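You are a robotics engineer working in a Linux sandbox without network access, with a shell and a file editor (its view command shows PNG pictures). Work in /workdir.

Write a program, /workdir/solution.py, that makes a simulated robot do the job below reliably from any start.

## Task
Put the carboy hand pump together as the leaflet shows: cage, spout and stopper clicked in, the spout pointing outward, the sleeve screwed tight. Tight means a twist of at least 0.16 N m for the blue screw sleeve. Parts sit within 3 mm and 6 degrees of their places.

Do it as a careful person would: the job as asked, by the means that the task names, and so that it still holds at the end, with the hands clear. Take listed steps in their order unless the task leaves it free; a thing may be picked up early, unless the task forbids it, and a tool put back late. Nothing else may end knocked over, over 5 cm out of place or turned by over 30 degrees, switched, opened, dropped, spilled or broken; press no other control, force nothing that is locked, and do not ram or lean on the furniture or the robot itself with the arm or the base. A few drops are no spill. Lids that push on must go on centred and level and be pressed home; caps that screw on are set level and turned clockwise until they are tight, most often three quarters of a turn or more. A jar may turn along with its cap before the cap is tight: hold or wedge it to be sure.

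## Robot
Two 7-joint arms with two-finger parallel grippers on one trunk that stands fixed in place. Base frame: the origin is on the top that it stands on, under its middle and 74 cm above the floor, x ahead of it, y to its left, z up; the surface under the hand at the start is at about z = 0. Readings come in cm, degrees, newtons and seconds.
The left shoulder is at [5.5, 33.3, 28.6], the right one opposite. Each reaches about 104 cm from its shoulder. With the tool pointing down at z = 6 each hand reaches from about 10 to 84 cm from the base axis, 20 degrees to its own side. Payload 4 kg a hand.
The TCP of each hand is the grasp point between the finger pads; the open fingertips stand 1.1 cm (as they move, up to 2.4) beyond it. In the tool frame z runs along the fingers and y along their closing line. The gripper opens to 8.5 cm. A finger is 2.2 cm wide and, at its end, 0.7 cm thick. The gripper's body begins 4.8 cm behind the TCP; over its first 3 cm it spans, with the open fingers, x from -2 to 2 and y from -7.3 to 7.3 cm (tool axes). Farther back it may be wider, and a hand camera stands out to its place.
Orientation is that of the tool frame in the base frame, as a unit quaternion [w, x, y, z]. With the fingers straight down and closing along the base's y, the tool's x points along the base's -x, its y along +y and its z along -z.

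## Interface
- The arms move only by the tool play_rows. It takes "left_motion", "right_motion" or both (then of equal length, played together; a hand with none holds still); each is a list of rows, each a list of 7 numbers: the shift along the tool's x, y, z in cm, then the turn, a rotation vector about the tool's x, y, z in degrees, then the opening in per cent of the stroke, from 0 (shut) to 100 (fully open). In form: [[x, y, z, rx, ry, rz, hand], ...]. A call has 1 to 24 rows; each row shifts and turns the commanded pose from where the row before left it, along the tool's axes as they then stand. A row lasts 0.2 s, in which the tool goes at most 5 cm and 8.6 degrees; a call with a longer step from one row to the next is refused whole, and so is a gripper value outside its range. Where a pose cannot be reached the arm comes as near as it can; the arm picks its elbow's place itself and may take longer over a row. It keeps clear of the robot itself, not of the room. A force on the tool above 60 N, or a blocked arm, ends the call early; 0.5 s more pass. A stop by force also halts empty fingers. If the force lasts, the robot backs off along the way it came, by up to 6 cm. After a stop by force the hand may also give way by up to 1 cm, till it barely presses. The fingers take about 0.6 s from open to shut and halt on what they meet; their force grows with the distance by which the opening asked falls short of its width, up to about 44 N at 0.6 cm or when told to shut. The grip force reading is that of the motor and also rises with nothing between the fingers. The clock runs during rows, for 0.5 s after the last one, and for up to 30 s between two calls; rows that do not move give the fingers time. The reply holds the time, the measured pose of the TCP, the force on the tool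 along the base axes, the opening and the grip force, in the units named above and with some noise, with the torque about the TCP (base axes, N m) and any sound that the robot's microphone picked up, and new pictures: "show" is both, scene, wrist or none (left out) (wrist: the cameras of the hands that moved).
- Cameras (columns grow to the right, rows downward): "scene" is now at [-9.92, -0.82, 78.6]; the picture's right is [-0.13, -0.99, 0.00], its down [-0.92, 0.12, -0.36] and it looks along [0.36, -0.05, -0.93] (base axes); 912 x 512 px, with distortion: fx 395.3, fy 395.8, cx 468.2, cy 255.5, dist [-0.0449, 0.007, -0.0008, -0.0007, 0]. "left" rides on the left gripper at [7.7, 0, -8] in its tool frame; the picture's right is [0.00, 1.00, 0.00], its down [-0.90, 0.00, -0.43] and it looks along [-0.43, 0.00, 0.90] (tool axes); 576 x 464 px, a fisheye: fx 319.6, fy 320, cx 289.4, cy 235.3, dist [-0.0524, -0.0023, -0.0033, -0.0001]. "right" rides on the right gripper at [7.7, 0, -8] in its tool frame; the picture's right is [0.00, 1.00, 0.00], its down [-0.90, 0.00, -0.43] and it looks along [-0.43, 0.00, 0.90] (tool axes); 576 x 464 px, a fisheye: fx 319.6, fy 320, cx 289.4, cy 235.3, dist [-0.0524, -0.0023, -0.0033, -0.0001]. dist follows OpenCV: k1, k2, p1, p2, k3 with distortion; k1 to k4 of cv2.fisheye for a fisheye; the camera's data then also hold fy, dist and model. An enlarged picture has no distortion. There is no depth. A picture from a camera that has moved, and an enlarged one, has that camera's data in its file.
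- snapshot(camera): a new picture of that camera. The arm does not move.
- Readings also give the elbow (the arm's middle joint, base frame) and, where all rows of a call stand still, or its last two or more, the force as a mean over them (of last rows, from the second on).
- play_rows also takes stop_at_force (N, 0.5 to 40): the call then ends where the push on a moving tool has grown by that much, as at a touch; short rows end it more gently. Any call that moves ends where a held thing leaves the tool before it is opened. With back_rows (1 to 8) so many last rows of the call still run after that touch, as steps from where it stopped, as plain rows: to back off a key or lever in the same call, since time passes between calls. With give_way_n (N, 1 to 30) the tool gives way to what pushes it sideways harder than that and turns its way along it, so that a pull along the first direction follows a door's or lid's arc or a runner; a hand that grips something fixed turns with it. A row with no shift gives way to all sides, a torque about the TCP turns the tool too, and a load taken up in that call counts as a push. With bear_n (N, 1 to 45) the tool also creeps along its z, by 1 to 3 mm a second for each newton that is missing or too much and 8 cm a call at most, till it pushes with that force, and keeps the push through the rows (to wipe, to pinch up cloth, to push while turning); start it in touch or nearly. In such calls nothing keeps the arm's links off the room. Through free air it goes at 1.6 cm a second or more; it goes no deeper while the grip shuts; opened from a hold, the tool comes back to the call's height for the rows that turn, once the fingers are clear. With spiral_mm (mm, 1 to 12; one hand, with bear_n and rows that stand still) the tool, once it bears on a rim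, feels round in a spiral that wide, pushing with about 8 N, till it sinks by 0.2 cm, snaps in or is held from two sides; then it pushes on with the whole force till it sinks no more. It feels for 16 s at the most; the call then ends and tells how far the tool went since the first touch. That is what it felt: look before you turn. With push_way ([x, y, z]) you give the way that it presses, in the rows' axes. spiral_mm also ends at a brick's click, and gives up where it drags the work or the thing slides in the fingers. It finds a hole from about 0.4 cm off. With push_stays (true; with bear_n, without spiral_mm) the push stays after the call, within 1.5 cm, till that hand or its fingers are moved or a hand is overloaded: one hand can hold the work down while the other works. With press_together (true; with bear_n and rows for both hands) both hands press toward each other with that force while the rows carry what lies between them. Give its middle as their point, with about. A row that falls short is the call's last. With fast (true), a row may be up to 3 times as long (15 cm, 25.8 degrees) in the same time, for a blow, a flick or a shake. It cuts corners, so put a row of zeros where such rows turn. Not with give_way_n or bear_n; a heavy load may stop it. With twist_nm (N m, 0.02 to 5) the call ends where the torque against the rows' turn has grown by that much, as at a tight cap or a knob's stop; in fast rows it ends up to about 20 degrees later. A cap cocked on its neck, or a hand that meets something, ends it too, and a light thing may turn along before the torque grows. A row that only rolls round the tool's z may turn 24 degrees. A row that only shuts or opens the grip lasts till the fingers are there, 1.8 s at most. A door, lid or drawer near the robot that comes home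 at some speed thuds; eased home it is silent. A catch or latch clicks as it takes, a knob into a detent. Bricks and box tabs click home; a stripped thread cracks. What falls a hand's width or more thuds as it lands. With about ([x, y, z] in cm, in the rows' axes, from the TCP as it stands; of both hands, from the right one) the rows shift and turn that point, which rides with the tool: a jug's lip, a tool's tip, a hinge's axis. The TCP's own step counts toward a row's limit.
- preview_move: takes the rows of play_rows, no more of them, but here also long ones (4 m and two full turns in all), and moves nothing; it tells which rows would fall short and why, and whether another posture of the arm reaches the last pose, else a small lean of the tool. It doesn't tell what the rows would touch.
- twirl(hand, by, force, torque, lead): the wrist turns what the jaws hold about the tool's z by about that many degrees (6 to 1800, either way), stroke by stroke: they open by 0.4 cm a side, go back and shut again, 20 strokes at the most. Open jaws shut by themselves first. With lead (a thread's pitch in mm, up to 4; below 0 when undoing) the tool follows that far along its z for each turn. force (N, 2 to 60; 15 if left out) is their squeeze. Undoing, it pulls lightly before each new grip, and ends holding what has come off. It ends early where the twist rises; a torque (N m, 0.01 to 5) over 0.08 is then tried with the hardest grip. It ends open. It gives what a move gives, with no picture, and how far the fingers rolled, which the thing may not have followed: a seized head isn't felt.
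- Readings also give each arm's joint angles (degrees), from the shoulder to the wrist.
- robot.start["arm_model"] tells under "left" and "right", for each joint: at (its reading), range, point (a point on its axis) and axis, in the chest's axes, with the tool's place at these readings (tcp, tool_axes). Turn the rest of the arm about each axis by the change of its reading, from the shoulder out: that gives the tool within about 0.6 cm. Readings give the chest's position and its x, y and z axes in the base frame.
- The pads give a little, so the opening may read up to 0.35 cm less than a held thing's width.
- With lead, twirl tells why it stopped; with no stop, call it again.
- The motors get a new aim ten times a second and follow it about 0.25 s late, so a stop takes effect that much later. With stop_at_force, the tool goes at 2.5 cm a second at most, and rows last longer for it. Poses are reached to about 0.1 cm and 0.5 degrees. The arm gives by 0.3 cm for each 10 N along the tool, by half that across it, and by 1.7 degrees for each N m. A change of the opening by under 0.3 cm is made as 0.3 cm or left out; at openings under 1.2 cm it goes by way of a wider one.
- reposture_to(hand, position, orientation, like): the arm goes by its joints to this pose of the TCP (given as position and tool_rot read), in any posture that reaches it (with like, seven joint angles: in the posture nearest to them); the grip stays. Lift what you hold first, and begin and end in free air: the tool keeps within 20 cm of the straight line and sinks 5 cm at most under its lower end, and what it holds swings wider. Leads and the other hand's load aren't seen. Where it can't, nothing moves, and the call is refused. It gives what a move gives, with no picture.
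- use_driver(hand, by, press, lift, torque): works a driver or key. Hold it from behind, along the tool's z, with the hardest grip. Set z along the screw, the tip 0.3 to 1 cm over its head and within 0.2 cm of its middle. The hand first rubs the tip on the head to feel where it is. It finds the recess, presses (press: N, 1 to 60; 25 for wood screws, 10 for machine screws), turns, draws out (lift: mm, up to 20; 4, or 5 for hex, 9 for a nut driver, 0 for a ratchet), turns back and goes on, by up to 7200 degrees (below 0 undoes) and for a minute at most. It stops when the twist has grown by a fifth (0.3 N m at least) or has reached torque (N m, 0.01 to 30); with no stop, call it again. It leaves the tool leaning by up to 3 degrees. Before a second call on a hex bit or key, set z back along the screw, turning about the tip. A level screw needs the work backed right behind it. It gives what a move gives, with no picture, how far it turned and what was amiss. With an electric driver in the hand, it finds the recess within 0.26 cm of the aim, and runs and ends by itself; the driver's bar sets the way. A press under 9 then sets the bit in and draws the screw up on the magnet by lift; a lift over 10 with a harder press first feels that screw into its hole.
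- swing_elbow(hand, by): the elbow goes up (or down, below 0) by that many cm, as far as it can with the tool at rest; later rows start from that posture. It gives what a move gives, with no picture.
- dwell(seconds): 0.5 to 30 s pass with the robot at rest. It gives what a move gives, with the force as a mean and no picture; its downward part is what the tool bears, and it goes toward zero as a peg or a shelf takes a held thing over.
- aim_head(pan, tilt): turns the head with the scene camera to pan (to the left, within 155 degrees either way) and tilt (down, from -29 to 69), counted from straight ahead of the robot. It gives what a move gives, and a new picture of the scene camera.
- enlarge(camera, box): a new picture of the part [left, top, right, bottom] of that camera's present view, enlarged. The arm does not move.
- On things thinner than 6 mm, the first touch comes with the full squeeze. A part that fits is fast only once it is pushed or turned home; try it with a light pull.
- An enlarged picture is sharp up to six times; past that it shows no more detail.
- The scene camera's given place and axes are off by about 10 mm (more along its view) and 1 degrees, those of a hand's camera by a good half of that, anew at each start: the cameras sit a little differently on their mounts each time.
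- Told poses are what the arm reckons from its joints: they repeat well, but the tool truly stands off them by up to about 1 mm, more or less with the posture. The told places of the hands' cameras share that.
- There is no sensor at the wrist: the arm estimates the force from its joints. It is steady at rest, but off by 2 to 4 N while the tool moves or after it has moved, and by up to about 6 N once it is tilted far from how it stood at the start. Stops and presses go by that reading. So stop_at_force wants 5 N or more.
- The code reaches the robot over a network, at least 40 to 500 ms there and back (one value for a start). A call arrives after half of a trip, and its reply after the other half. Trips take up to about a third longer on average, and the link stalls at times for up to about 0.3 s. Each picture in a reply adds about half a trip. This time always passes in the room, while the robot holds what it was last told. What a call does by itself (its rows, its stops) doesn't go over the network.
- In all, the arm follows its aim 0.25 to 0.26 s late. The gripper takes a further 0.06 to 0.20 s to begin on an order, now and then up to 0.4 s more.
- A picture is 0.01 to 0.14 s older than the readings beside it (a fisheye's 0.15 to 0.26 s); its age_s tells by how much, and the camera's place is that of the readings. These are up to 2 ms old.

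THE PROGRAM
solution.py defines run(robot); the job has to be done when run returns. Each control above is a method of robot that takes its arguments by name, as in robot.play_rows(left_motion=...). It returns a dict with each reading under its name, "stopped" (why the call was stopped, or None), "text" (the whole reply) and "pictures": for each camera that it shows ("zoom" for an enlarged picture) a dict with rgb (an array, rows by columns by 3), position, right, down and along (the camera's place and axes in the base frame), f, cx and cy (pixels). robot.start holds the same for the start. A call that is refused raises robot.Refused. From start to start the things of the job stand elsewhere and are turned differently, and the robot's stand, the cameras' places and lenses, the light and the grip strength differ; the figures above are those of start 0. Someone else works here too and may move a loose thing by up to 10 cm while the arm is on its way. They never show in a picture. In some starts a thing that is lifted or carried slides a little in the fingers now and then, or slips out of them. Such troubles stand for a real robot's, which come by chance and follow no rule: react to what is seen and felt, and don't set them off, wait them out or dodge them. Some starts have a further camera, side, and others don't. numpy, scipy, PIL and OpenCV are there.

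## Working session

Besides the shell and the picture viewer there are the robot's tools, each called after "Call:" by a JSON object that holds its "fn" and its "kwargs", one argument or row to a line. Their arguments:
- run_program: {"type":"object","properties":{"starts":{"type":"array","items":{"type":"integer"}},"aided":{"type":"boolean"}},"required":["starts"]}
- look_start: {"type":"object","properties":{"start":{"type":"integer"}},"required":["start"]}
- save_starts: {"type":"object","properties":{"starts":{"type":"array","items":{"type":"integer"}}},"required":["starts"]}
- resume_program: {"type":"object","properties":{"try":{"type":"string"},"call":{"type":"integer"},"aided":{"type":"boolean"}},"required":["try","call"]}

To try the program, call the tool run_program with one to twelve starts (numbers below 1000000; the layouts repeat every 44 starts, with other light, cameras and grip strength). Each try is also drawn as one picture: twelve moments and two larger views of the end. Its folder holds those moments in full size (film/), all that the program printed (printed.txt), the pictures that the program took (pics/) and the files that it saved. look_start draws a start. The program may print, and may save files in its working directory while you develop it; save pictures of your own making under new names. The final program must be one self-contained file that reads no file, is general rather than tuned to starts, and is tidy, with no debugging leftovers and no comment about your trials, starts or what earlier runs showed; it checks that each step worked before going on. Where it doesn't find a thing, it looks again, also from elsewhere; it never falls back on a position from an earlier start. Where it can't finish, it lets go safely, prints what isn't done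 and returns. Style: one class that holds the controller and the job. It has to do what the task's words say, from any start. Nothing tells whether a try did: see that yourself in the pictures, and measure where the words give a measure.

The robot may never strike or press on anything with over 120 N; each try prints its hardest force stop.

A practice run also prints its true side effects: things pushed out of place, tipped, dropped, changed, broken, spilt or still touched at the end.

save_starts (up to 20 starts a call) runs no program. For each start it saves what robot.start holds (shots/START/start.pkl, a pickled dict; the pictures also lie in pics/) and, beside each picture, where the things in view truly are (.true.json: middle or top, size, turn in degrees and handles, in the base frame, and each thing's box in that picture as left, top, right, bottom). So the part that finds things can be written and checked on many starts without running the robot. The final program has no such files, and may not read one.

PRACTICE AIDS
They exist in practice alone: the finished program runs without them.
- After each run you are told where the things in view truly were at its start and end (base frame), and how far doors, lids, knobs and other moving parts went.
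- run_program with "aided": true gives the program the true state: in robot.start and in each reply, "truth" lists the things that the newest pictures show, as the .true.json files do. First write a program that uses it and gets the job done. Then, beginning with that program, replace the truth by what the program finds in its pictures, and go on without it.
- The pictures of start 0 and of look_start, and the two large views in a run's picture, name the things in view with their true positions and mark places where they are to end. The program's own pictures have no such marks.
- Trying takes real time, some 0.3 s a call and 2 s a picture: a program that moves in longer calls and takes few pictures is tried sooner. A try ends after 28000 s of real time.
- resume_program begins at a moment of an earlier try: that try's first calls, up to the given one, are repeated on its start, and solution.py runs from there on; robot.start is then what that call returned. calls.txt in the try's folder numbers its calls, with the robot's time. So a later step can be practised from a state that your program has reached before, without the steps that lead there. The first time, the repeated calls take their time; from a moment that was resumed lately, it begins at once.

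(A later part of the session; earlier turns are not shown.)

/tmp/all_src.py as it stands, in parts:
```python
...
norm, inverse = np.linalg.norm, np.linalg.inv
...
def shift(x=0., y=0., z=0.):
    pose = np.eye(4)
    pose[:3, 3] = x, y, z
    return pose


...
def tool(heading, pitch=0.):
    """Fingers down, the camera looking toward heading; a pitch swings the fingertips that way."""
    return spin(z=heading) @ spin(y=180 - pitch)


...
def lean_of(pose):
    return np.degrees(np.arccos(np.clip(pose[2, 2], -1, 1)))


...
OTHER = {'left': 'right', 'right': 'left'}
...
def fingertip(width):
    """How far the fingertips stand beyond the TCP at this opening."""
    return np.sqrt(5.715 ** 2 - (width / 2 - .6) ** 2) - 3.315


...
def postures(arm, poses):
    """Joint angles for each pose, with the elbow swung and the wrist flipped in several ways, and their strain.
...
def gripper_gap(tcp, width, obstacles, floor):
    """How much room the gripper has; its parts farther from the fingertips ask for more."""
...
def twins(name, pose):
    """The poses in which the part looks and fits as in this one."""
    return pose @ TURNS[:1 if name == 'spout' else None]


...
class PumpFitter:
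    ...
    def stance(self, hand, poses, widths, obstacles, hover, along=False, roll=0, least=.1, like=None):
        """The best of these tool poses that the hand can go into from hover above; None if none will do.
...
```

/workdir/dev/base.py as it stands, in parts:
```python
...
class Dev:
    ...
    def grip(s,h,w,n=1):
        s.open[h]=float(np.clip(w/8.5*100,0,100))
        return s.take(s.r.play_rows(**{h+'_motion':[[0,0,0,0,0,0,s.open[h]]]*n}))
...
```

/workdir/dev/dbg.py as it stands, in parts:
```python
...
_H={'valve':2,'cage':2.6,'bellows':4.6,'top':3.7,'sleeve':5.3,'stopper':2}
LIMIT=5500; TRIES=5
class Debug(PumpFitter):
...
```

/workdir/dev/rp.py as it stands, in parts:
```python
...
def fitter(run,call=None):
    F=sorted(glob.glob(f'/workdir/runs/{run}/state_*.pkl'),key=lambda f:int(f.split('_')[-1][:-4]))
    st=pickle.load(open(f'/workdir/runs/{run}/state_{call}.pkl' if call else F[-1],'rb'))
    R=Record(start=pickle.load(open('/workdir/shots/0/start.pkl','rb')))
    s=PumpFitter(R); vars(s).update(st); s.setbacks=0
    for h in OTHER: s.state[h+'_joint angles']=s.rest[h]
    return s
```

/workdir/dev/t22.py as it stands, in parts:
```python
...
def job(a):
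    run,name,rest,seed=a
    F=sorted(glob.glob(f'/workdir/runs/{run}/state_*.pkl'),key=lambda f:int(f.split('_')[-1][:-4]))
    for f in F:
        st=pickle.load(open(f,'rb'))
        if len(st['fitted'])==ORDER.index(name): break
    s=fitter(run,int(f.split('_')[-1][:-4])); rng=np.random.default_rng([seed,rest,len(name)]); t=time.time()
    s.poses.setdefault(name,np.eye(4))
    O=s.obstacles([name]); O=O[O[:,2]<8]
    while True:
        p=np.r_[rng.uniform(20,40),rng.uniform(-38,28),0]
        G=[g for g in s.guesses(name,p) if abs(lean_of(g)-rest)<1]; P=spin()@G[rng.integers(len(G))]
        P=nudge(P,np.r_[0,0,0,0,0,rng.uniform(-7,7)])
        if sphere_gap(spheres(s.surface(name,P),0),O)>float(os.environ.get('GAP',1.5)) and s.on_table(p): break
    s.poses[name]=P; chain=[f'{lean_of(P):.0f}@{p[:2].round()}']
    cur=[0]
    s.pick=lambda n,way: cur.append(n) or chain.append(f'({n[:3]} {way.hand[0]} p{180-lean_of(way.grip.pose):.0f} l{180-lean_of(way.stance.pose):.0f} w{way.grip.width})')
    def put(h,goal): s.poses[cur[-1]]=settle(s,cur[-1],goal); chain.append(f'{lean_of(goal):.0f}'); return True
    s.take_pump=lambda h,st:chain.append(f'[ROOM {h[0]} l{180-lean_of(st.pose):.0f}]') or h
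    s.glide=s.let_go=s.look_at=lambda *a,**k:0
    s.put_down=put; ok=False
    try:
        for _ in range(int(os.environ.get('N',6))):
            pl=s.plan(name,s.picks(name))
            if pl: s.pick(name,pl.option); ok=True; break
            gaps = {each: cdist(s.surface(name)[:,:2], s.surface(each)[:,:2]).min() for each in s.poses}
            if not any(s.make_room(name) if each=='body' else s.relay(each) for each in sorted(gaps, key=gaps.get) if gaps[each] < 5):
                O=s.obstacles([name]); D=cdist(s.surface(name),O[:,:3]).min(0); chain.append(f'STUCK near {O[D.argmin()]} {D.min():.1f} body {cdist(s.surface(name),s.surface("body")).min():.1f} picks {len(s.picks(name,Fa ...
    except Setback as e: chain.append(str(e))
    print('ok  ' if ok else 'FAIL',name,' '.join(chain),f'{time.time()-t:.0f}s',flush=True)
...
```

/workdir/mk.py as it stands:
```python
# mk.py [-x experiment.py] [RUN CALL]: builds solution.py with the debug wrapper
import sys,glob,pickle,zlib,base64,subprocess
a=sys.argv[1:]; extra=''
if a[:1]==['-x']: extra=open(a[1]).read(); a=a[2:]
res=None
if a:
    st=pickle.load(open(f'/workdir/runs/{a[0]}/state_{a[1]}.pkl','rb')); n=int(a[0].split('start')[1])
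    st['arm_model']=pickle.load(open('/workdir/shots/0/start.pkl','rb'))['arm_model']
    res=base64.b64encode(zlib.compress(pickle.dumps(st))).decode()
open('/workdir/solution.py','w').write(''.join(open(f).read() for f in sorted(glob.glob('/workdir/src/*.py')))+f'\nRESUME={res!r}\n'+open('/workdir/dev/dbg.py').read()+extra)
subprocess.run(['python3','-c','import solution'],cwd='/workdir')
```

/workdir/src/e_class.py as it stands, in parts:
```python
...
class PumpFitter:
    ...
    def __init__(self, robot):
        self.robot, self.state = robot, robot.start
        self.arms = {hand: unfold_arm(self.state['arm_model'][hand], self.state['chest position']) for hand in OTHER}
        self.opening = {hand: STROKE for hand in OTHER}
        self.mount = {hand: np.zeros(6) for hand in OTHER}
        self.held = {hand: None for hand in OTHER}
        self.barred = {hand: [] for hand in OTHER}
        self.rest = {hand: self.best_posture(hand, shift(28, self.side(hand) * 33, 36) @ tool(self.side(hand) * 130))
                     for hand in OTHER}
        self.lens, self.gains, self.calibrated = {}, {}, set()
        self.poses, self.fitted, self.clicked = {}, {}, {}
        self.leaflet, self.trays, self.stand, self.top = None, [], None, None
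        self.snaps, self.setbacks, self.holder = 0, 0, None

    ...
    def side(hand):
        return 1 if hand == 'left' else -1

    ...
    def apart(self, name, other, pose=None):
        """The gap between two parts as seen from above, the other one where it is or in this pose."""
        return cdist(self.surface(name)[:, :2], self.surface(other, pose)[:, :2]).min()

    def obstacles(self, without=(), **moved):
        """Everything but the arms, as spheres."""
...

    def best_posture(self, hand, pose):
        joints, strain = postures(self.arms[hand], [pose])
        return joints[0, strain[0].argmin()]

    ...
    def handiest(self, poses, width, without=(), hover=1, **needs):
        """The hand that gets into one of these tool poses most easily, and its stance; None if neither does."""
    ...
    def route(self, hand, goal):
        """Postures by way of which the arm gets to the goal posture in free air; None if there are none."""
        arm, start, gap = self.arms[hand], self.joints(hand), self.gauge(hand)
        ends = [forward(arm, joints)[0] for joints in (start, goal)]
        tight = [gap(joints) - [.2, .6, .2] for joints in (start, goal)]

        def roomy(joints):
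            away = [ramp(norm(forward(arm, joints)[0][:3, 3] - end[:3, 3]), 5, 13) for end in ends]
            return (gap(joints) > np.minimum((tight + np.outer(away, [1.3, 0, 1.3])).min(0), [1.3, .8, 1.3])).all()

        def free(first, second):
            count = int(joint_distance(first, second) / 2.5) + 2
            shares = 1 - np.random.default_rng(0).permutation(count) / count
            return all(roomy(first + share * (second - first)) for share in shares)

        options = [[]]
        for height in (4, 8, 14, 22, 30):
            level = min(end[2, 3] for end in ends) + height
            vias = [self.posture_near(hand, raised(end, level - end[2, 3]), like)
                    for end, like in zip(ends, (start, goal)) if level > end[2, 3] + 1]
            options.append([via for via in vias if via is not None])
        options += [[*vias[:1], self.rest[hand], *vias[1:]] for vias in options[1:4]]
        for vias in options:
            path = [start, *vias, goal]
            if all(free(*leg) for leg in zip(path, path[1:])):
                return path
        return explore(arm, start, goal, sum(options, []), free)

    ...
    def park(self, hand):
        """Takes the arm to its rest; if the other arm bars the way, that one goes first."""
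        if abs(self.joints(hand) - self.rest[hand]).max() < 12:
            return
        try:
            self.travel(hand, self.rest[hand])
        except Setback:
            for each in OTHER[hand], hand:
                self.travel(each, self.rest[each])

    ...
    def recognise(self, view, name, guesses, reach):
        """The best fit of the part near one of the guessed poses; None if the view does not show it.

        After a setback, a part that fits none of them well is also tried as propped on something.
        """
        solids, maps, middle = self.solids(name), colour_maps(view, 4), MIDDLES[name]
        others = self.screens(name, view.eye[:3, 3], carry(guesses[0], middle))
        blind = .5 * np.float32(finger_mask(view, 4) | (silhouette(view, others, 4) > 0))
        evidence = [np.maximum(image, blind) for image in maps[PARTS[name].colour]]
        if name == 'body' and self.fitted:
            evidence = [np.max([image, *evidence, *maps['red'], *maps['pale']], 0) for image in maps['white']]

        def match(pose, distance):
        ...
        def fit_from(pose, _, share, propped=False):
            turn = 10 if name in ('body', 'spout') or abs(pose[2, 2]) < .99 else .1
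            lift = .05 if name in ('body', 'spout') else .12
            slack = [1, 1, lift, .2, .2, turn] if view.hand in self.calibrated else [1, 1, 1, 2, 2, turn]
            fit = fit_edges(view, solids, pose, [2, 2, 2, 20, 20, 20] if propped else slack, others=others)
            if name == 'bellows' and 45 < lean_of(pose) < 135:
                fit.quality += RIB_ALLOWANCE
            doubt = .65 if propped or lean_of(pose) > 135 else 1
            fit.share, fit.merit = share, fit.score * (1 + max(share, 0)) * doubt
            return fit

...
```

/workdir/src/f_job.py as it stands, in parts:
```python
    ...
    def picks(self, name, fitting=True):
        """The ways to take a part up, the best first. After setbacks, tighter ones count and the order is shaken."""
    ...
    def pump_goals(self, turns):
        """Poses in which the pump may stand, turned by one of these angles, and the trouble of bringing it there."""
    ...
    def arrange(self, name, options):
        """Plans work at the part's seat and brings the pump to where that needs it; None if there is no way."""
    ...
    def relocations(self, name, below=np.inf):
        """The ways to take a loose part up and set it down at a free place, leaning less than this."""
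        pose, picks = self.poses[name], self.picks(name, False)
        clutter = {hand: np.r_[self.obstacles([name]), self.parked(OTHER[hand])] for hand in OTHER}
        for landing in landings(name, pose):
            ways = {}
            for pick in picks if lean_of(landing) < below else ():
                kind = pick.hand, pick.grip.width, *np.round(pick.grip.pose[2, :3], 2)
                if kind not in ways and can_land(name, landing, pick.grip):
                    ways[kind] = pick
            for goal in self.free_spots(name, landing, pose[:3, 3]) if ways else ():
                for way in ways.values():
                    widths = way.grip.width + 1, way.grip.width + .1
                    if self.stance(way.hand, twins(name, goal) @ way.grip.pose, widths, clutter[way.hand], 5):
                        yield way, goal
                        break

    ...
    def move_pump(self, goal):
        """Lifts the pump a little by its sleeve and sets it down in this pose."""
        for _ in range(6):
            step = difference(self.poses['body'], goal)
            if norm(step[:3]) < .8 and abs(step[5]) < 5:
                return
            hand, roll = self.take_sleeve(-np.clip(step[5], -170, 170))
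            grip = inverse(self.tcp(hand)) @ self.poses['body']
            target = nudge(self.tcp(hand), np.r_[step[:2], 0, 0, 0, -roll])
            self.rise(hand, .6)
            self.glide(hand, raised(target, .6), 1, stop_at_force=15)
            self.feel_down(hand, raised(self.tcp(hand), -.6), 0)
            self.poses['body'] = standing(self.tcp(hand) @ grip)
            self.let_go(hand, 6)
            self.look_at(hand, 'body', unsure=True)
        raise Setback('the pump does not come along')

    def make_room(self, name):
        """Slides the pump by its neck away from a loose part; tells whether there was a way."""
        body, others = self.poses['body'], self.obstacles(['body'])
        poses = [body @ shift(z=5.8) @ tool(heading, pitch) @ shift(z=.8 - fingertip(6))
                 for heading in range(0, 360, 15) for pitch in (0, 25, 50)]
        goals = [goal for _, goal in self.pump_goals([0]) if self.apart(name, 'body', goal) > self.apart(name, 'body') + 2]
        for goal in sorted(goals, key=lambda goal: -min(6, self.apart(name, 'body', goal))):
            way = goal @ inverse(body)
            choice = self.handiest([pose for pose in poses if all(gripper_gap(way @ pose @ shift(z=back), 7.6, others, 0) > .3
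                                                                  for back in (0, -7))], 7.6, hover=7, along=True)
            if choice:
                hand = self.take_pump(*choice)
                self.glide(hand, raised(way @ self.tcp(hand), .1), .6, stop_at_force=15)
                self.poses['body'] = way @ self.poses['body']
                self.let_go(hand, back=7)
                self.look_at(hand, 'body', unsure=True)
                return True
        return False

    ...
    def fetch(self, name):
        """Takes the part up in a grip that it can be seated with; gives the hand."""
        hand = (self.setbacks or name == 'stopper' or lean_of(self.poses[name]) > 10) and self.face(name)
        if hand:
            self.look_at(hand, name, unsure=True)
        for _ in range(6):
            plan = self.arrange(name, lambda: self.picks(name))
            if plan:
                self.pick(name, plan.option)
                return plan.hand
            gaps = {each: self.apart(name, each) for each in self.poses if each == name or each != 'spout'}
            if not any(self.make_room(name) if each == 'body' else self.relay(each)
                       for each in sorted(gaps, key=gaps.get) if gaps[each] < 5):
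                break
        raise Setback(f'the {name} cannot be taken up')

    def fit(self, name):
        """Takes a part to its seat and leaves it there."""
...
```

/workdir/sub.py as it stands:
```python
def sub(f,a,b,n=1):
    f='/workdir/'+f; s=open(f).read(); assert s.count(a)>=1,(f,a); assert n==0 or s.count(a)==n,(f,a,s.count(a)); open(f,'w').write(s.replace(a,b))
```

```bash
cd /workdir; grep -n "self.rest" src/*.py dev/dbg.py | cut -c1-160; cat > e1.py <<'E'
from sub import sub
sub('src/e_class.py','''            doubt = .65 if propped or lean_of(pose) > 135 else 1
            fit.share, fit.merit = share, fit.score * (1 + max(share, 0)) * doubt
''','''            odds = .65 if propped else 1 if lean_of(pose) < 135 else 1.05 if self.setbacks else .65
            fit.share, fit.merit = share, fit.score * (1 + max(share, 0)) * odds
''')
sub('src/e_class.py','''        After a setback, a part that fits none of them well is also tried as propped on something.
''','''        After a setback a part may well be upside down, and one that fits badly is also tried as propped on something.
''')
sub('src/e_class.py','''        self.rest = {hand: self.best_posture(hand, shift(28, self.side(hand) * 33, 36) @ tool(self.side(hand) * 130))
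                     for hand in OTHER}
''','')
sub('src/e_class.py','''    def best_posture(self, hand, pose):
        joints, strain = postures(self.arms[hand], [pose])
''','''    def rest(self, hand):
        """The posture in which an idle arm waits; after several setbacks, farther out of the way."""
        pose = shift(28, self.side(hand) * 33, 36 if self.setbacks < 3 else 52) @ tool(self.side(hand) * 130)
        joints, strain = postures(self.arms[hand], [pose])
''')
sub('src/e_class.py','self.rest[hand]','self.rest(hand)',0)
sub('src/e_class.py','self.rest[each]','self.rest(each)')
sub('dev/rp.py','s.rest[h]','s.rest(h)')
sub('dev/rp.py',"vars(s).update(st);","st.pop('rest',0); vars(s).update(st);")
sub('src/f_job.py','''        """Slides the pump by its neck away from a loose part; tells whether there was a way."""
        body, others = self.poses['body'], self.obstacles(['body'])
        poses = [body @ shift(z=5.8) @ tool(heading, pitch) @ shift(z=.8 - fingertip(6))
                 for heading in range(0, 360, 15) for pitch in (0, 25, 50)]
        goals = [goal for _, goal in self.pump_goals([0]) if self.apart(name, 'body', goal) > self.apart(name, 'body') + 2]
        for goal in sorted(goals, key=lambda goal: -min(6, self.apart(name, 'body', goal))):
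            way = goal @ inverse(body)
            choice = self.handiest([pose for pose in poses if all(gripper_gap(way @ pose @ shift(z=back), 7.6, others, 0) > .3
                                                                  for back in (0, -7))], 7.6, hover=7, along=True)
            if choice:
''','''        """Moves the pump away from a loose part, by its sleeve or else its neck; tells whether there was a way."""
        body, others, gap = self.poses['body'], self.obstacles(['body']), self.apart(name, 'body')
        poses = [body @ shift(z=5.8) @ tool(heading, pitch) @ shift(z=.8 - fingertip(6))
                 for heading in range(0, 360, 15) for pitch in (0, 25, 50, 60)]
        goals = [goal for _, goal in self.pump_goals([0]) if self.apart(name, 'body', goal) > gap + 2]
        for goal in sorted(goals, key=lambda goal: -min(gap + 6, self.apart(name, 'body', goal))):
            if 'sleeve' in self.fitted:
                self.move_pump(goal)
                return True
            way = goal @ inverse(body)
            free = [pose for pose in poses
                    if all(gripper_gap(way @ pose @ shift(z=back), 7.6, others, 0) > .3 for back in (0, -7))]
            choice = self.handiest(free, 7.6, hover=7, along=True)
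            if choice:
''')
sub('src/f_job.py','''        for _ in range(6):
            plan = self.arrange(name, lambda: self.picks(name))
''','''        if self.apart(name, 'body') < .5 and self.poses[name][2, 3] < 4:
            self.make_room(name)
        for _ in range(6):
            plan = self.arrange(name, lambda: self.picks(name))
''')
sub('src/f_job.py','''for each in sorted(gaps, key=gaps.get) if gaps[each] < 5):''','''for each in sorted(gaps, key=gaps.get) if gaps[each] < (11 if each == 'body' else 5)):''')
E
python3 e1.py; W=150 ./lg 031_start16 625 645 'unseen|leaflet|PLAN.*None 0' | tail -8;  W=150 ./lg 031_start8 280 296 'unseen|leaflet|PLAN.*None 0' | cut -c1-260;  W=150 ./lg 031_start25 495 504 'unseen|leaflet|PLAN.*None 0'; W=150 ./lg 031_start23 722 737 'unseen|leaflet|PLAN.*None 0'; W=150 ./lg 031_start22 120 160 'unseen|leaflet|PLAN.*None 0'
```

```text
src/e_class.py:18:        self.rest = {hand: self.best_posture(hand, shift(28, self.side(hand) * 33, 36) @ tool(self.side(hand) * 130))
src/e_class.py:249:        options += [[*vias[:1], self.rest[hand], *vias[1:]] for vias in options[1:4]]
src/e_class.py:289:        if abs(self.joints(hand) - self.rest[hand]).max() < 12:
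src/e_class.py:292:            self.travel(hand, self.rest[hand])
src/e_class.py:295:                self.travel(each, self.rest[each])
src/e_class.py:298:        return self.arm_at(hand, self.rest[hand])
[636] see#161 r spout 72 [48.82 -21.89 1.08] yaw -1 lean 93 q 0.91 share 0.68 sc 18.2 err [-0.03 4.06 1.48 0.28]
[636] PUT [48.81 -21.97 1.02] 93
[636] PICK spout right open 2.5 pitch 60 lean 33
[637] route right [48.83 -26.92 6.82] [-14 42 0 108 -45 49 -41] 2 0.0s
[639] see#162 r spout 1 [48.85 -21.9 1.04] yaw -1 lean 93 q 0.90 share 0.83 sc 20.7 err [-0. 4.05 1.44 0.08]
[644] held#163 spout w 1.21 (([-0.04, 0.05, -0.06, 0.08, -0.09, 0.17]), 'q 0.77', 'err [0.1 4.11 1.47 -0.01]')
[644] PRINT spout: the spout cannot be set down as planned
[644] SETBACK
[280] held#102 top w 4.81 (([-0.09, 0.02, 0.09, -0.01, 0.34, 0.]), 'q 0.74', 'err [0.08 0.1 0.1] tilt 180/180')
[280] route right [16.06 -14.22 8.45] [120 59 -17 140 59 66 155] 5 10.2s
[280] route right [16.06 -14.22 8.45] [120 59 -17 140 59 66 155] 5 10.1s
[286] REFUSED reposture_to was refused: it found no way there; nothing moved [120.11896928094484, 58.66260142430416, -16.99229564474288, 139.710564956
[287] REFUSED reposture_to was refused: it found no way there; nothing moved [119.65948464047241, 51.63130071215208, -24.74614782237144, 134.955282478
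[288] REFUSED reposture_to was refused: it found no way there; nothing moved [119.42974232023622, 48.115650356076046, -28.62307391118572, 132.57764123
[288] PRINT top: reposture_to was refused: it found no way there; nothing moved
[288] SETBACK
[290] route right [48.97 -45.56 8.46] [-63 60 -17 101 -51 63 152] 4 5.9s
[290] route right [48.97 -45.56 8.46] [-63 60 -17 101 -51 63 152] 4 5.9s
[292] REFUSED reposture_to was refused: it found no way there; nothing moved [75.13061798747965, 0.4512417698880866, -31.748324204902367, 134.17564719
[293] REFUSED reposture_to was refused: it found no way there; nothing moved [84.56530899373982, 10.275620884944043, -33.924162102451184, 132.98782359
[294] REFUSED reposture_to was refused: it found no way there; nothing moved [89.28265449686991, 15.187810442472022, -35.01208105122559, 132.393911798
[294] PRINT top: reposture_to was refused: it found no way there; nothing moved
[294] SETBACK
[296] route right [48.97 -45.56 8.46] [-63 60 -17 101 -51 63 152] 5 1.8s
[296] route right [48.97 -45.56 8.46] [-63 60 -17 101 -51 63 152] 5 1.7s
[498] see#137 r spout 1 [43.84 -26.24 0.95] yaw -178 lean 94 q 0.87 share 0.80 sc 18.7 err [0.19 -4.15 1.55 9.64]
[498] see#137 r spout 72 [43.8 -26.18 1.07] yaw -178 lean 94 q 0.92 share 0.71 sc 20.6 err [0.16 -4.09 1.67 10.23]
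[498] PICK spout right open 1.8 pitch 91 lean 4
[499] route right [40.49 -18.9 7.83] [4 32 -28 120 33 34 131] 2 0.0s
[501] see#138 r spout 1 [43.83 -26.24 0.99] yaw -178 lean 94 q 0.91 share 0.75 sc 18.7 err [0.18 -4.15 1.59 9.91]
[503] glide right STOP off [0.07 -0.03 0.43] F [-0.5 1.3 3.9] w 1.89
[503] PRINT spout: the right hand did not get through
[503] SETBACK
[722] see#199 r spout 1 [28.3 -37.3 0.53] yaw 7 lean 0 q 0.89 share 0.60 sc 18.5 err [0.03 -0.02 0.03 -0.12]
[722] see#199 r spout 72 [28.3 -37.31 0.53] yaw 7 lean 0 q 0.89 share 0.42 sc 18.5 err [0.03 -0.02 0.03 -0.12]
[722] PUT [28.17 -37.19 0.5] 0
[722] PLAN spout 40 ('right', 'cost 2.6 pitch 15', ([0.14, 0. , 6.85]), None, 4) 0.0s
[722] PICK spout right open 2.5 pitch 15 lean 15
[723] route right [29.25 -37.1 13.22] [26 21 41 127 -10 51 -151] 4 0.1s
[731] see#200 r spout 1 [28.18 -37.32 0.53] yaw 7 lean 0 q 0.92 share 0.77 sc 18.5 err [-0.09 -0.03 0.03 -0.38]
[736] held#201 spout w 1.19 (([-0.15, 0.01, -0.04, 0.02, -0.3 , -0.09]), 'q 0.85', 'err [0.11 0.02 -0.01 -0.27]')
[736] PRINT spout: the spout cannot be brought to its seat
[736] SETBACK
[131] PRINT cage: the cage is not where it was
[131] SETBACK
[137] STEP cage
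[137] route left [27.92 18.89 36.] [32 -7 0 103 0 84 148] 2 0.0s
[141] route right [27.91 -18.89 36.] [32 -7 0 103 0 84 148] 2 0.0s
[145] see#63 r cage 26 [4.69 -28.53 2.66] yaw 18 lean 88 q 0.55 share 0.43 sc 1.4 err [-28.46 -56.21 1.01] tilt 88/0
[152] see#70 l cage 26 [33.76 26.57 0.39] yaw -0 lean 0 q 0.92 share 0.57 sc 12.8 err [0.05 0.07 -0.01] tilt 0/0
[153] see#71 l cage 26 [45.61 73.55 1.49] yaw 155 lean 90 q 0.68 share 0.76 sc 4.5 err [13.07 46.47 -0.21] tilt 90/0
```

```bash
cd /workdir; cat > e1.py <<'E'
from sub import sub
sub('src/f_job.py','''                    if self.stance(way.hand, twins(name, goal) @ way.grip.pose, widths, clutter[way.hand], 5):
''','''                    stance = self.stance(way.hand, twins(name, goal) @ way.grip.pose, widths, clutter[way.hand], 5)
                    if stance and stance.cost < 2 + self.setbacks:
''')
sub('dev/t22.py',"t=time.time()\n    s.poses.setdefault","t=time.time(); s.setbacks=1\n    s.poses.setdefault")
E
python3 e1.py; cd dev; GAP=1 timeout 570 python3 t22.py 4 spout:93 top:180:100 sleeve:180 valve:109 cage:180| cut -c1-200
```

```text
ok   spout 93@[ 40. -29.] (spo r p60 l33 w1.2) 0 (spo r p15 l15 w1.2) 11s
ok   spout 93@[32. 28.] (spo r p60 l33 w1.2) 0 (spo r p15 l15 w1.2) 3s
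ok   spout 93@[ 37. -14.] (spo r p90 l15 w1.2) 93 (spo r p60 l33 w1.2) 0 (spo r p15 l15 w1.2) 23s
ok   top 180@[ 26. -31.] (top r p135 l45 w4.92) 100 (top r p60 l43 w4.1) 6s
ok   top 180@[ 37. -15.] (top r p150 l30 w4.92) 100 (top r p90 l10 w4.1) 40 (top l p15 l25 w4.1) 12s
ok   top 180@[22. 23.] (top r p120 l60 w4.92) 100 (top l p45 l55 w4.1) 2s
ok   top 180@[20. 28.] (top r p120 l60 w4.92) 100 (top l p60 l40 w4.1) 1s
ok   top 100@[24. -3.] (top l p75 l25 w4.1) 40 (top l p0 l40 w4.1) 4s
ok   top 100@[30.  1.] (top r p90 l18 w4.1) 40 (top l p15 l25 w4.1) 5s
ok   top 100@[29. 19.] (top l p60 l43 w4.1) 1s
ok   top 100@[36. -1.] (top l p60 l43 w4.1) 0s
ok   sleeve 180@[32.  3.] (sle l p120 l60 w6.0) 90 (sle l p60 l30 w6.0) 9s
ok   spout 93@[ 36. -13.] (spo r p90 l3 w1.2) 93 (spo r p60 l33 w1.2) 0 (spo r p15 l15 w1.2) 49s
ok   sleeve 180@[28. 25.] (sle l p135 l45 w6.0) 90 (sle l p45 l45 w6.0) 7s
ok   sleeve 180@[ 31. -28.] (sle r p135 l45 w6.0) 90 (sle r p60 l30 w6.0) 10s
ok   sleeve 180@[35. -5.] (sle l p135 l45 w6.0) 90 (sle r p60 l30 w6.0) 4s
ok   valve 109@[24. -4.] (val l p105 l4 w1.2) 51 (val r p30 l21 w1.2) 4s
ok   valve 109@[33.  2.] (val l p105 l4 w1.88) 51 (val l p15 l36 w1.2) 4s
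ok   valve 109@[34. -6.] [ROOM r l0] (val r p105 l4 w1.2) 51 (val l p15 l36 w1.2) 6s
ok   valve 109@[22. 26.] (val r p105 l15 w1.88) 63 (val l p15 l36 w1.2) 2s
ok   cage 180@[33. -6.] (cag r p120 l60 w3.0) 90 (cag r p90 l0 w3.0) 90 (cag l p60 l30 w3.0) 0 (cag l p0 l0 w3.0) 29s
ok   cage 180@[23.  1.] (cag l p135 l45 w3.0) 90 (cag l p90 l0 w3.0) 90 (cag r p45 l47 w3.0) 0 (cag r p0 l0 w3.0) 31s
ok   cage 180@[23. 23.] (cag l p135 l45 w3.0) 90 (cag l p45 l45 w3.0) 8s
ok   cage 180@[24. 10.] (cag l p120 l60 w3.0) 90 (cag r p60 l30 w3.0) 0 (cag l p15 l15 w3.0) 13s
```

```bash
cd /workdir; sed -i 's/^LIMIT=5500; TRIES=5/LIMIT=7500; TRIES=8/' dev/dbg.py; python3 mk.py; grep -c "test drop" solution.py
```

```text
0
```

Call:
{"fn": "run_program", "kwargs": {
  "starts": [28,29,30,31,32,33,34,35,36,37,38,39]
}}

```text
start 28: the program ran to its end; ended at 1438 s after 643 calls; force stops 0; side effects: none; picture: runs/032_start28/film.png
truly, at the start (base frame, cm): hand pump body middle [51.2, -4.5, 3.7], turned -175.0 degrees; red mushroom valve middle [28.5, -5.7, 1.4], turned 76.0 degrees; pale blue bellows middle [20.9, -2.8, 2.7], turned -105.0 degrees; white push top middle [70.2, -8.8, 2.3], turned 134.0 degrees; white valve cage middle [22.7, 5.1, 1.7], turned 47.0 degrees; blue screw sleeve middle [66.3, 4.8, 3.1], turned 64.0 degrees; white spout middle [76.5, 0.1, 4.6], turned 89.0 degrees; red vent stopper middle [72.0, -2.4, 1.2], turned -158.0 degrees; hand pump leaflet middle [44.0, 24.8, 13.3], turned -2.0 degrees; valve parts tray middle [25.8, -3.8, 0.7], turned -10.0 degrees; spout parts tray middle [71.7, -1.0, 2.5], turned -1.0 degrees
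truly, at the end (base frame, cm): hand pump body middle [52.7, -4.8, 3.7], turned -34.0 degrees; pale blue bellows middle [52.4, -4.6, 8.3], turned 27.0 degrees; white push top middle [52.3, -4.5, 11.7], turned -156.0 degrees; white valve cage middle [52.4, -4.6, 7.3], turned -123.0 degrees; blue screw sleeve middle [52.4, -4.6, 8.7], turned 89.0 degrees; white spout middle [76.5, 0.1, 4.6], turned 89.0 degrees; red vent stopper middle [72.0, -22.0, 1.0], turned 139.0 degrees; hand pump leaflet middle [44.0, 24.8, 13.3], turned -2.0 degrees
truly, parts that move: carboy pump slides from 0 (shut) to 30 (open) mm: -0 at the start, -0 to -0 on the way, -0 at the end
[425] spout: the spout cannot be taken up
[442] spout: the spout cannot be taken up
[509] spout: the spout cannot be taken up
[524] spout: the left arm was stopped: stopped (left hand): the arm was blocked (upper arm on something outside); the commanded pose is now the measured one
[536] spout: the spout cannot be taken up
[548] spout: the left arm was stopped: stopped (left hand): the arm was blocked (upper arm on something outside); the commanded pose is now the measured one
[630] spout: the left arm was stopped: stopped (left hand): the arm was blocked (upper arm on something outside); the commanded pose is now the measured one
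[635] spout: the left arm was stopped: stopped (left hand): the arm was blocked (upper arm on something outside); the commanded pose is now the measured one
[643] Not done: spout, stopper.

start 29: the program ran to its end; ended at 1184 s after 554 calls; force stops 0; side effects: none; picture: runs/032_start29/film.png
truly, at the start (base frame, cm): hand pump body middle [26.5, 4.9, 3.7], turned -51.0 degrees; red mushroom valve middle [33.3, 23.2, 1.4], turned 37.0 degrees; pale blue bellows middle [26.4, 23.5, 2.7], turned -36.0 degrees; white push top middle [22.1, -19.1, 2.3], turned 42.0 degrees; white valve cage middle [29.3, 29.4, 1.7], turned -88.0 degrees; blue screw sleeve middle [34.4, -15.5, 3.1], turned -86.0 degrees; white spout middle [29.7, -24.4, 4.6], turned 4.0 degrees; red vent stopper middle [28.2, -20.1, 1.2], turned 13.0 degrees; hand pump leaflet middle [53.2, 3.7, 13.3], turned -92.0 degrees; spout parts tray middle [28.2, -19.7, 2.5], turned -86.0 degrees; valve parts tray middle [27.1, 26.0, 0.7], turned -102.0 degrees; carboy pump middle [93.0, 36.0, 26.7], slid to -0.0 (shut 0.0, open 3.0)
truly, at the end (base frame, cm): hand pump body middle [27.6, 4.8, 3.7], turned -81.0 degrees; red mushroom valve middle [27.5, 5.1, 7.1], turned 123.0 degrees; pale blue bellows middle [27.5, 5.1, 8.3], turned -102.0 degrees; white push top middle [27.5, 5.2, 11.7], turned -69.0 degrees; white valve cage middle [27.6, 5.1, 7.3], turned -154.0 degrees; blue screw sleeve middle [27.6, 5.1, 8.7], turned 44.0 degrees; white spout middle [28.9, -3.3, 8.5], turned -81.0 degrees; red vent stopper middle [26.8, 10.0, 5.8], turned 60.0 degrees; valve parts tray middle [27.1, 26.0, 0.7], turned -102.0 degrees; spout parts tray middle [28.2, -19.7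, 2.5], turned -86.0 degrees
truly, parts that move: carboy pump slides from 0 (shut) to 30 (open) mm: -0 at the start, -0 to -0 on the way, -0 at the end
[554] The pump is put together.

start 30: the program ran to its end; ended at 1140 s after 581 calls; force stops 0; side effects: none; picture: runs/032_start30/film.png
truly, at the start (base frame, cm): hand pump body middle [20.7, -2.8, 3.7], turned -48.0 degrees; red mushroom valve middle [18.8, 15.0, 1.4], turned 32.0 degrees; pale blue bellows middle [27.2, 18.9, 2.7], turned -50.0 degrees; white push top middle [17.5, -18.7, 2.3], turned -57.0 degrees; white valve cage middle [26.8, 26.8, 1.7], turned -144.0 degrees; blue screw sleeve middle [32.0, -22.6, 3.1], turned -96.0 degrees; white spout middle [26.5, -28.1, 4.6], turned 0.0 degrees; red vent stopper middle [16.8, -25.2, 1.2], turned 113.0 degrees; hand pump leaflet middle [50.0, -2.7, 13.3], turned -87.0 degrees; valve parts tray middle [24.6, 21.4, 0.7], turned -86.0 degrees; carboy pump middle [88.0, 31.0, 26.7], slid to -0.0 (shut 0.0, open 3.0); spout parts tray middle [25.3, -23.3, 2.5], turned -90.0 degrees
truly, at the end (base frame, cm): hand pump body middle [24.8, -2.0, 3.7], turned 78.0 degrees; red mushroom valve middle [24.7, -2.4, 7.1], turned -147.0 degrees; pale blue bellows middle [24.7, -2.4, 8.3], turned 105.0 degrees; white push top middle [24.7, -2.5, 11.7], turned -23.0 degrees; white valve cage middle [24.8, -2.4, 7.3], turned -8.0 degrees; blue screw sleeve middle [24.8, -2.4, 8.7], turned 42.0 degrees; white spout middle [26.6, 5.9, 8.5], turned 77.0 degrees; red vent stopper middle [23.7, -7.2, 5.8], turned 0.0 degrees; spout parts tray middle [25.3, -23.3, 2.5], turned -90.0 degrees; valve parts tray middle [24.6, 21.4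, 0.7], turned -86.0 degrees
truly, parts that move: carboy pump slides from 0 (shut) to 30 (open) mm: -0 at the start, -0 to -0 on the way, -0 at the end
[432] stopper: the stopper cannot be set down as planned
[581] The pump is put together.

start 31: the program ran to its end; ended at 1031 s after 548 calls; force stops 0; side effects: none; picture: runs/032_start31/film.png
truly, at the start (base frame, cm): hand pump body middle [25.2, -1.7, 3.7], turned -11.0 degrees; red mushroom valve middle [22.0, 24.0, 1.4], turned -114.0 degrees; pale blue bellows middle [29.9, 23.9, 2.7], turned -84.0 degrees; white push top middle [24.4, -16.0, 2.3], turned 97.0 degrees; white valve cage middle [25.7, 31.8, 1.7], turned -49.0 degrees; blue screw sleeve middle [36.6, -18.1, 3.1], turned -93.0 degrees; white spout middle [30.9, -26.4, 4.6], turned -3.0 degrees; red vent stopper middle [38.2, -26.9, 1.2], turned 61.0 degrees; valve parts tray middle [28.4, 25.7, 0.7], turned -84.0 degrees; hand pump leaflet middle [55.2, 4.8, 13.3], turned -86.0 degrees; spout parts tray middle [29.9, -21.5, 2.5], turned -93.0 degrees
truly, at the end (base frame, cm): hand pump body middle [24.8, -1.1, 3.7], turned 151.0 degrees; red mushroom valve middle [25.1, -1.3, 7.1], turned 68.0 degrees; pale blue bellows middle [25.1, -1.2, 8.3], turned 98.0 degrees; white push top middle [25.1, -1.2, 11.7], turned 10.0 degrees; white valve cage middle [25.1, -1.2, 7.3], turned -175.0 degrees; blue screw sleeve middle [25.1, -1.2, 8.7], turned 148.0 degrees; white spout middle [17.6, 2.9, 8.5], turned 151.0 degrees; red vent stopper middle [29.4, -3.6, 5.8], turned -51.0 degrees; valve parts tray middle [28.4, 25.7, 0.7], turned -84.0 degrees; spout parts tray middle [29.9, -21.5, 2.5], turned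 -93.0 degrees
[115] cage: the cage is not where it was
[548] The pump is put together.

start 32: the program ran to its end; ended at 1208 s after 541 calls; force stops 0; side effects: none; picture: runs/032_start32/film.png
truly, at the start (base frame, cm): hand pump body middle [30.5, 2.6, 3.7], turned 31.0 degrees; red mushroom valve middle [24.9, 20.5, 1.4], turned 73.0 degrees; pale blue bellows middle [30.7, 24.0, 2.7], turned -88.0 degrees; white push top middle [21.4, -16.3, 2.3], turned -89.0 degrees; white valve cage middle [29.5, 30.4, 1.7], turned -148.0 degrees; blue screw sleeve middle [32.3, -17.5, 3.1], turned -1.0 degrees; white spout middle [29.3, -25.0, 4.6], turned 1.0 degrees; red vent stopper middle [26.6, -19.6, 1.2], turned -85.0 degrees; hand pump leaflet middle [54.7, 7.7, 13.3], turned -91.0 degrees; spout parts tray middle [28.0, -20.2, 2.5], turned -89.0 degrees; valve parts tray middle [25.1, 25.8, 0.7], turned -88.0 degrees; carboy pump middle [93.0, 36.0, 26.7], slid to -0.0 (shut 0.0, open 3.0)
truly, at the end (base frame, cm): hand pump body middle [31.7, 2.1, 3.7], turned -80.0 degrees; red mushroom valve middle [31.6, 2.5, 7.1], turned -82.0 degrees; pale blue bellows middle [31.7, 2.4, 8.3], turned 43.0 degrees; white push top middle [31.6, 2.4, 11.7], turned 118.0 degrees; white valve cage middle [31.6, 2.4, 7.3], turned 115.0 degrees; blue screw sleeve middle [31.6, 2.4, 8.7], turned -6.0 degrees; white spout middle [33.1, -6.0, 8.5], turned -80.0 degrees; red vent stopper middle [30.8, 7.3, 5.8], turned 104.0 degrees; valve parts tray middle [25.1, 25.8, 0.7], turned -88.0 degrees; spout parts tray middle [28.0, -20.2, 2.5], turned -89.0 degrees
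truly, parts that move: carboy pump slides from 0 (shut) to 30 (open) mm: -0 at the start, -0 to -0 on the way, -0 at the end
[541] The pump is put together.

start 33: the program ran to its end; ended at 1189 s after 564 calls; force stops 0; side effects: none; picture: runs/032_start33/film.png
truly, at the start (base frame, cm): hand pump body middle [25.6, 2.4, 3.7], turned 158.0 degrees; red mushroom valve middle [37.8, 29.5, 1.4], turned -45.0 degrees; pale blue bellows middle [27.4, 23.5, 2.7], turned -102.0 degrees; white push top middle [21.3, -13.2, 2.3], turned -1.0 degrees; white valve cage middle [31.2, 29.2, 1.7], turned -137.0 degrees; blue screw sleeve middle [37.8, -17.8, 3.1], turned 33.0 degrees; white spout middle [28.9, -23.6, 4.6], turned -14.0 degrees; red vent stopper middle [35.8, -27.8, 1.2], turned -63.0 degrees; hand pump leaflet middle [55.1, 2.3, 13.3], turned -93.0 degrees; spout parts tray middle [28.9, -18.6, 2.5], turned -104.0 degrees; valve parts tray middle [29.9, 23.1, 0.7], turned -94.0 degrees
truly, at the end (base frame, cm): hand pump body middle [26.3, 3.3, 3.7], turned 66.0 degrees; white push top middle [26.2, 3.0, 11.7], turned 39.0 degrees; blue screw sleeve middle [26.2, 3.0, 8.7], turned -51.0 degrees; white spout middle [29.6, 10.8, 8.5], turned 67.0 degrees; red vent stopper middle [24.2, -1.5, 5.8], turned -142.0 degrees; valve parts tray middle [29.9, 23.1, 0.7], turned -94.0 degrees; spout parts tray middle [28.9, -18.6, 2.5], turned -104.0 degrees
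[436] stopper: the stopper has slipped
[564] The pump is put together.

start 34: the program ran to its end; ended at 1319 s after 702 calls; force stops 0; side effects: none; picture: runs/032_start34/film.png
truly, at the start (base frame, cm): hand pump body middle [28.0, -5.0, 3.7], turned -46.0 degrees; red mushroom valve middle [29.3, 22.3, 1.4], turned 169.0 degrees; pale blue bellows middle [29.7, 16.3, 2.7], turned -30.0 degrees; white push top middle [21.9, -24.6, 2.3], turned 106.0 degrees; white valve cage middle [22.0, 17.3, 1.7], turned 100.0 degrees; blue screw sleeve middle [30.9, -25.2, 3.1], turned -92.0 degrees; white spout middle [25.3, -33.6, 4.6], turned -2.0 degrees; red vent stopper middle [32.4, -31.0, 1.2], turned 144.0 degrees; hand pump leaflet middle [54.9, -14.7, 13.3], turned -83.0 degrees; valve parts tray middle [27.3, 18.2, 0.7], turned -101.0 degrees; spout parts tray middle [24.3, -28.7, 2.5], turned -92.0 degrees
truly, at the end (base frame, cm): hand pump body middle [23.6, -8.5, 3.7], turned -120.0 degrees; pale blue bellows middle [23.7, -8.2, 8.3], turned 110.0 degrees; white push top middle [23.7, -8.2, 11.7], turned 74.0 degrees; white valve cage middle [23.8, -8.2, 7.3], turned -126.0 degrees; blue screw sleeve middle [23.8, -8.2, 8.7], turned -107.0 degrees; white spout middle [16.6, -11.9, 0.8], turned 71.0 degrees; red vent stopper middle [32.2, -31.1, 1.2], turned -162.0 degrees; spout parts tray middle [24.3, -28.7, 2.5], turned -92.0 degrees; valve parts tray middle [27.3, 18.2, 0.7], turned -101.0 degrees; hand pump leaflet middle [54.9, -14.7, 13.3], turned -83.0 degrees
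[457] spout: it does not click in
[495] spout: it does not click in
[524] spout: the steadying hand missed its hold
[536] spout: the body has moved
[548] spout: the body has moved
[601] spout: it does not click in
[644] spout: it does not click in
[687] spout: it does not click in
[702] Not done: spout, stopper.

start 35: the program ran to its end; ended at 1432 s after 669 calls; force stops 0; side effects: none; picture: runs/032_start35/film.png
truly, at the start (base frame, cm): hand pump body middle [28.5, 7.2, 3.7], turned 61.0 degrees; red mushroom valve middle [22.1, 20.8, 1.4], turned 88.0 degrees; pale blue bellows middle [30.2, 28.9, 2.7], turned -90.0 degrees; white push top middle [22.3, -13.2, 2.3], turned -72.0 degrees; white valve cage middle [21.0, 31.6, 1.7], turned 86.0 degrees; blue screw sleeve middle [34.4, -17.1, 3.1], turned -95.0 degrees; white spout middle [28.5, -25.2, 4.6], turned -5.0 degrees; red vent stopper middle [23.5, -21.1, 1.2], turned 84.0 degrees; hand pump leaflet middle [54.5, 0.9, 13.3], turned -86.0 degrees; valve parts tray middle [29.0, 26.8, 0.7], turned -89.0 degrees; spout parts tray middle [27.6, -20.3, 2.5], turned -95.0 degrees
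truly, at the end (base frame, cm): hand pump body middle [30.0, 7.3, 3.7], turned -135.0 degrees; red mushroom valve middle [30.3, 7.6, 7.1], turned -57.0 degrees; pale blue bellows middle [30.2, 7.6, 8.3], turned 60.0 degrees; white push top middle [30.3, 7.5, 11.7], turned 139.0 degrees; white valve cage middle [30.3, 7.6, 7.3], turned -108.0 degrees; blue screw sleeve middle [30.3, 7.6, 8.7], turned 26.0 degrees; white spout middle [24.2, 1.5, 8.5], turned -134.0 degrees; red vent stopper middle [33.7, 11.1, 5.8], turned 64.0 degrees; valve parts tray middle [28.5, 26.3, 0.7], turned -88.0 degrees; spout parts tray middle [27.6, -20.3, 2.5], turned -95.0 degrees
[102] valve: the fingers missed the valve
[134] valve: the valve cannot be set down as planned
[200] valve: the valve cannot be set down as planned
[261] cage: the cage has moved
[318] bellows: the bellows has moved
[669] The pump is put together.

start 36: the program ran to its end; ended at 1100 s after 546 calls; force stops 0; side effects: none; picture: runs/032_start36/film.png
truly, at the start (base frame, cm): hand pump body middle [29.8, 1.2, 3.7], turned -121.0 degrees; red mushroom valve middle [22.3, 22.3, 1.4], turned 84.0 degrees; pale blue bellows middle [36.7, 31.5, 2.7], turned 101.0 degrees; white push top middle [23.4, -14.4, 2.3], turned 173.0 degrees; white valve cage middle [27.1, 23.1, 1.7], turned 93.0 degrees; blue screw sleeve middle [34.2, -14.6, 3.1], turned -95.0 degrees; white spout middle [28.1, -22.7, 4.6], turned -5.0 degrees; red vent stopper middle [21.4, -22.3, 1.2], turned 60.0 degrees; hand pump leaflet middle [54.4, -4.8, 13.3], turned -89.0 degrees; spout parts tray middle [27.4, -17.8, 2.5], turned -95.0 degrees; valve parts tray middle [28.2, 29.2, 0.7], turned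 -89.0 degrees; carboy pump middle [93.0, 36.0, 26.7], slid to -0.0 (shut 0.0, open 3.0)
truly, at the end (base frame, cm): hand pump body middle [28.8, 2.6, 3.7], turned 84.0 degrees; red mushroom valve middle [28.7, 2.2, 7.1], turned -40.0 degrees; pale blue bellows middle [28.8, 2.2, 8.3], turned -29.0 degrees; white push top middle [28.8, 2.1, 11.7], turned 173.0 degrees; white valve cage middle [28.7, 2.2, 7.3], turned -65.0 degrees; blue screw sleeve middle [28.7, 2.2, 8.7], turned -118.0 degrees; white spout middle [29.6, 10.7, 8.5], turned 84.0 degrees; red vent stopper middle [28.2, -2.7, 5.8], turned -110.0 degrees; valve parts tray middle [28.2, 29.2, 0.7], turned -89.0 degrees; spout parts tray middle [27.4, -17.8, 2.5], turned -95.0 degrees
truly, parts that move: carboy pump slides from 0 (shut) to 30 (open) mm: -0 at the start, -0 to -0 on the way, -0 at the end
[546] The pump is put together.

start 37: the program ran to its end; ended at 1034 s after 529 calls; force stops 0; side effects: none; picture: runs/032_start37/film.png
truly, at the start (base frame, cm): hand pump body middle [23.8, 1.5, 3.7], turned 50.0 degrees; red mushroom valve middle [27.1, 21.3, 1.4], turned -157.0 degrees; pale blue bellows middle [38.1, 22.8, 2.7], turned 2.0 degrees; white push top middle [21.2, -16.1, 2.3], turned -42.0 degrees; white valve cage middle [22.1, 32.0, 1.7], turned 40.0 degrees; blue screw sleeve middle [37.2, -19.7, 3.1], turned -159.0 degrees; white spout middle [28.9, -26.5, 4.6], turned -6.0 degrees; red vent stopper middle [28.2, -18.7, 1.2], turned -22.0 degrees; hand pump leaflet middle [54.9, 0.8, 13.3], turned -89.0 degrees; spout parts tray middle [28.2, -21.6, 2.5], turned -96.0 degrees; valve parts tray middle [29.9, 26.2, 0.7], turned -92.0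 degrees; carboy pump middle [93.0, 36.0, 26.7], slid to -0.0 (shut 0.0, open 3.0)
truly, at the end (base frame, cm): hand pump body middle [28.4, 1.2, 3.7], turned 74.0 degrees; red mushroom valve middle [28.3, 0.8, 7.1], turned -122.0 degrees; pale blue bellows middle [28.3, 0.9, 8.3], turned 123.0 degrees; white push top middle [28.4, 0.9, 11.7], turned 111.0 degrees; white valve cage middle [28.3, 0.8, 7.3], turned 54.0 degrees; blue screw sleeve middle [28.3, 0.8, 8.7], turned 21.0 degrees; white spout middle [30.6, 9.1, 8.5], turned 75.0 degrees; red vent stopper middle [27.0, -3.9, 5.8], turned -91.0 degrees; valve parts tray middle [29.9, 26.2, 0.7], turned -92.0 degrees; spout parts tray middle [28.2, -21.6, 2.5], turned -96.0 degrees
truly, parts that move: carboy pump slides from 0 (shut) to 30 (open) mm: -0 at the start, -0 to -0 on the way, -0 at the end
[529] The pump is put together.

start 38: the program ran to its end; ended at 1033 s after 544 calls; force stops 0; side effects: none; picture: runs/032_start38/film.png
truly, at the start (base frame, cm): hand pump body middle [24.5, -8.3, 3.7], turned -134.0 degrees; red mushroom valve middle [28.9, 18.2, 1.4], turned 17.0 degrees; pale blue bellows middle [24.3, 10.0, 2.7], turned -98.0 degrees; white push top middle [23.3, -26.8, 2.3], turned 133.0 degrees; white valve cage middle [32.8, 14.2, 1.7], turned 29.0 degrees; blue screw sleeve middle [34.5, -28.0, 3.1], turned -90.0 degrees; white spout middle [29.1, -36.6, 4.6], turned 0.0 degrees; red vent stopper middle [21.4, -33.3, 1.2], turned 47.0 degrees; hand pump leaflet middle [53.7, -12.4, 13.3], turned -85.0 degrees; valve parts tray middle [27.0, 14.0, 0.7], turned -103.0 degrees; spout parts tray middle [28.0, -31.8, 2.5], turned -90.0 degrees
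truly, at the end (base frame, cm): hand pump body middle [28.3, -7.8, 3.7], turned 133.0 degrees; pale blue bellows middle [28.6, -8.1, 8.3], turned 52.0 degrees; white push top middle [28.6, -8.1, 11.7], turned -108.0 degrees; white valve cage middle [28.5, -8.1, 7.3], turned -156.0 degrees; blue screw sleeve middle [28.5, -8.1, 8.7], turned -152.0 degrees; white spout middle [22.7, -1.8, 8.5], turned 133.0 degrees; red vent stopper middle [31.9, -11.7, 5.8], turned -74.0 degrees; spout parts tray middle [28.0, -31.8, 2.5], turned -90.0 degrees; valve parts tray middle [27.0, 14.0, 0.7], turned -103.0 degrees; hand pump leaflet middle [53.7, -12.4, 13.3], turned -85.0 degrees
[191] top: the fingers missed the top
[544] The pump is put together.

start 39: the program ran to its end; ended at 2077 s after 994 calls; force stops 0; side effects: none; picture: runs/032_start39/film.png
truly, at the start (base frame, cm): hand pump body middle [48.7, 8.1, 3.7], turned 180.0 degrees; red mushroom valve middle [64.4, 11.8, 1.4], turned 32.0 degrees; pale blue bellows middle [71.3, 7.8, 2.7], turned 120.0 degrees; white push top middle [28.2, 12.0, 2.3], turned 172.0 degrees; white valve cage middle [67.9, 0.2, 1.7], turned -140.0 degrees; blue screw sleeve middle [26.5, 1.6, 3.1], turned -23.0 degrees; white spout middle [18.5, 5.5, 4.6], turned -98.0 degrees; red vent stopper middle [23.5, 13.6, 1.2], turned -142.0 degrees; hand pump leaflet middle [54.9, -20.1, 13.3], turned -176.0 degrees; spout parts tray middle [23.4, 6.1, 2.5], turned 172.0 degrees; valve parts tray middle [70.9, 10.7, 0.7], turned -157.0 degrees
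truly, at the end (base frame, cm): hand pump body middle [48.0, 7.9, 3.7], turned -123.0 degrees; pale blue bellows middle [48.2, 8.2, 8.3], turned 179.0 degrees; white push top middle [48.2, 8.2, 11.7], turned -99.0 degrees; white valve cage middle [48.2, 8.2, 7.3], turned 67.0 degrees; blue screw sleeve middle [48.2, 8.2, 8.7], turned -32.0 degrees; white spout middle [43.6, 1.0, 8.5], turned -123.0 degrees; red vent stopper middle [50.9, 22.3, 0.8], turned 159.0 degrees; hand pump leaflet middle [54.9, -20.1, 13.3], turned -176.0 degrees; spout parts tray middle [23.4, 6.1, 2.5], turned 172.0 degrees
truly, parts that move: carboy pump slides from 0 (shut) to 30 (open) mm: -0 at the start, -0 to -0 on the way, -0 at the end
[245] cage: the cage is not where it was
[288] cage: the cage has moved
[667] stopper: the body has moved
[707] stopper: it does not click in
[760] stopper: it does not click in
[801] stopper: it does not click in
[842] stopper: it does not click in
[896] stopper: it does not click in
[937] stopper: it does not click in
[978] stopper: it does not click in
[994] Not done: stopper.
```

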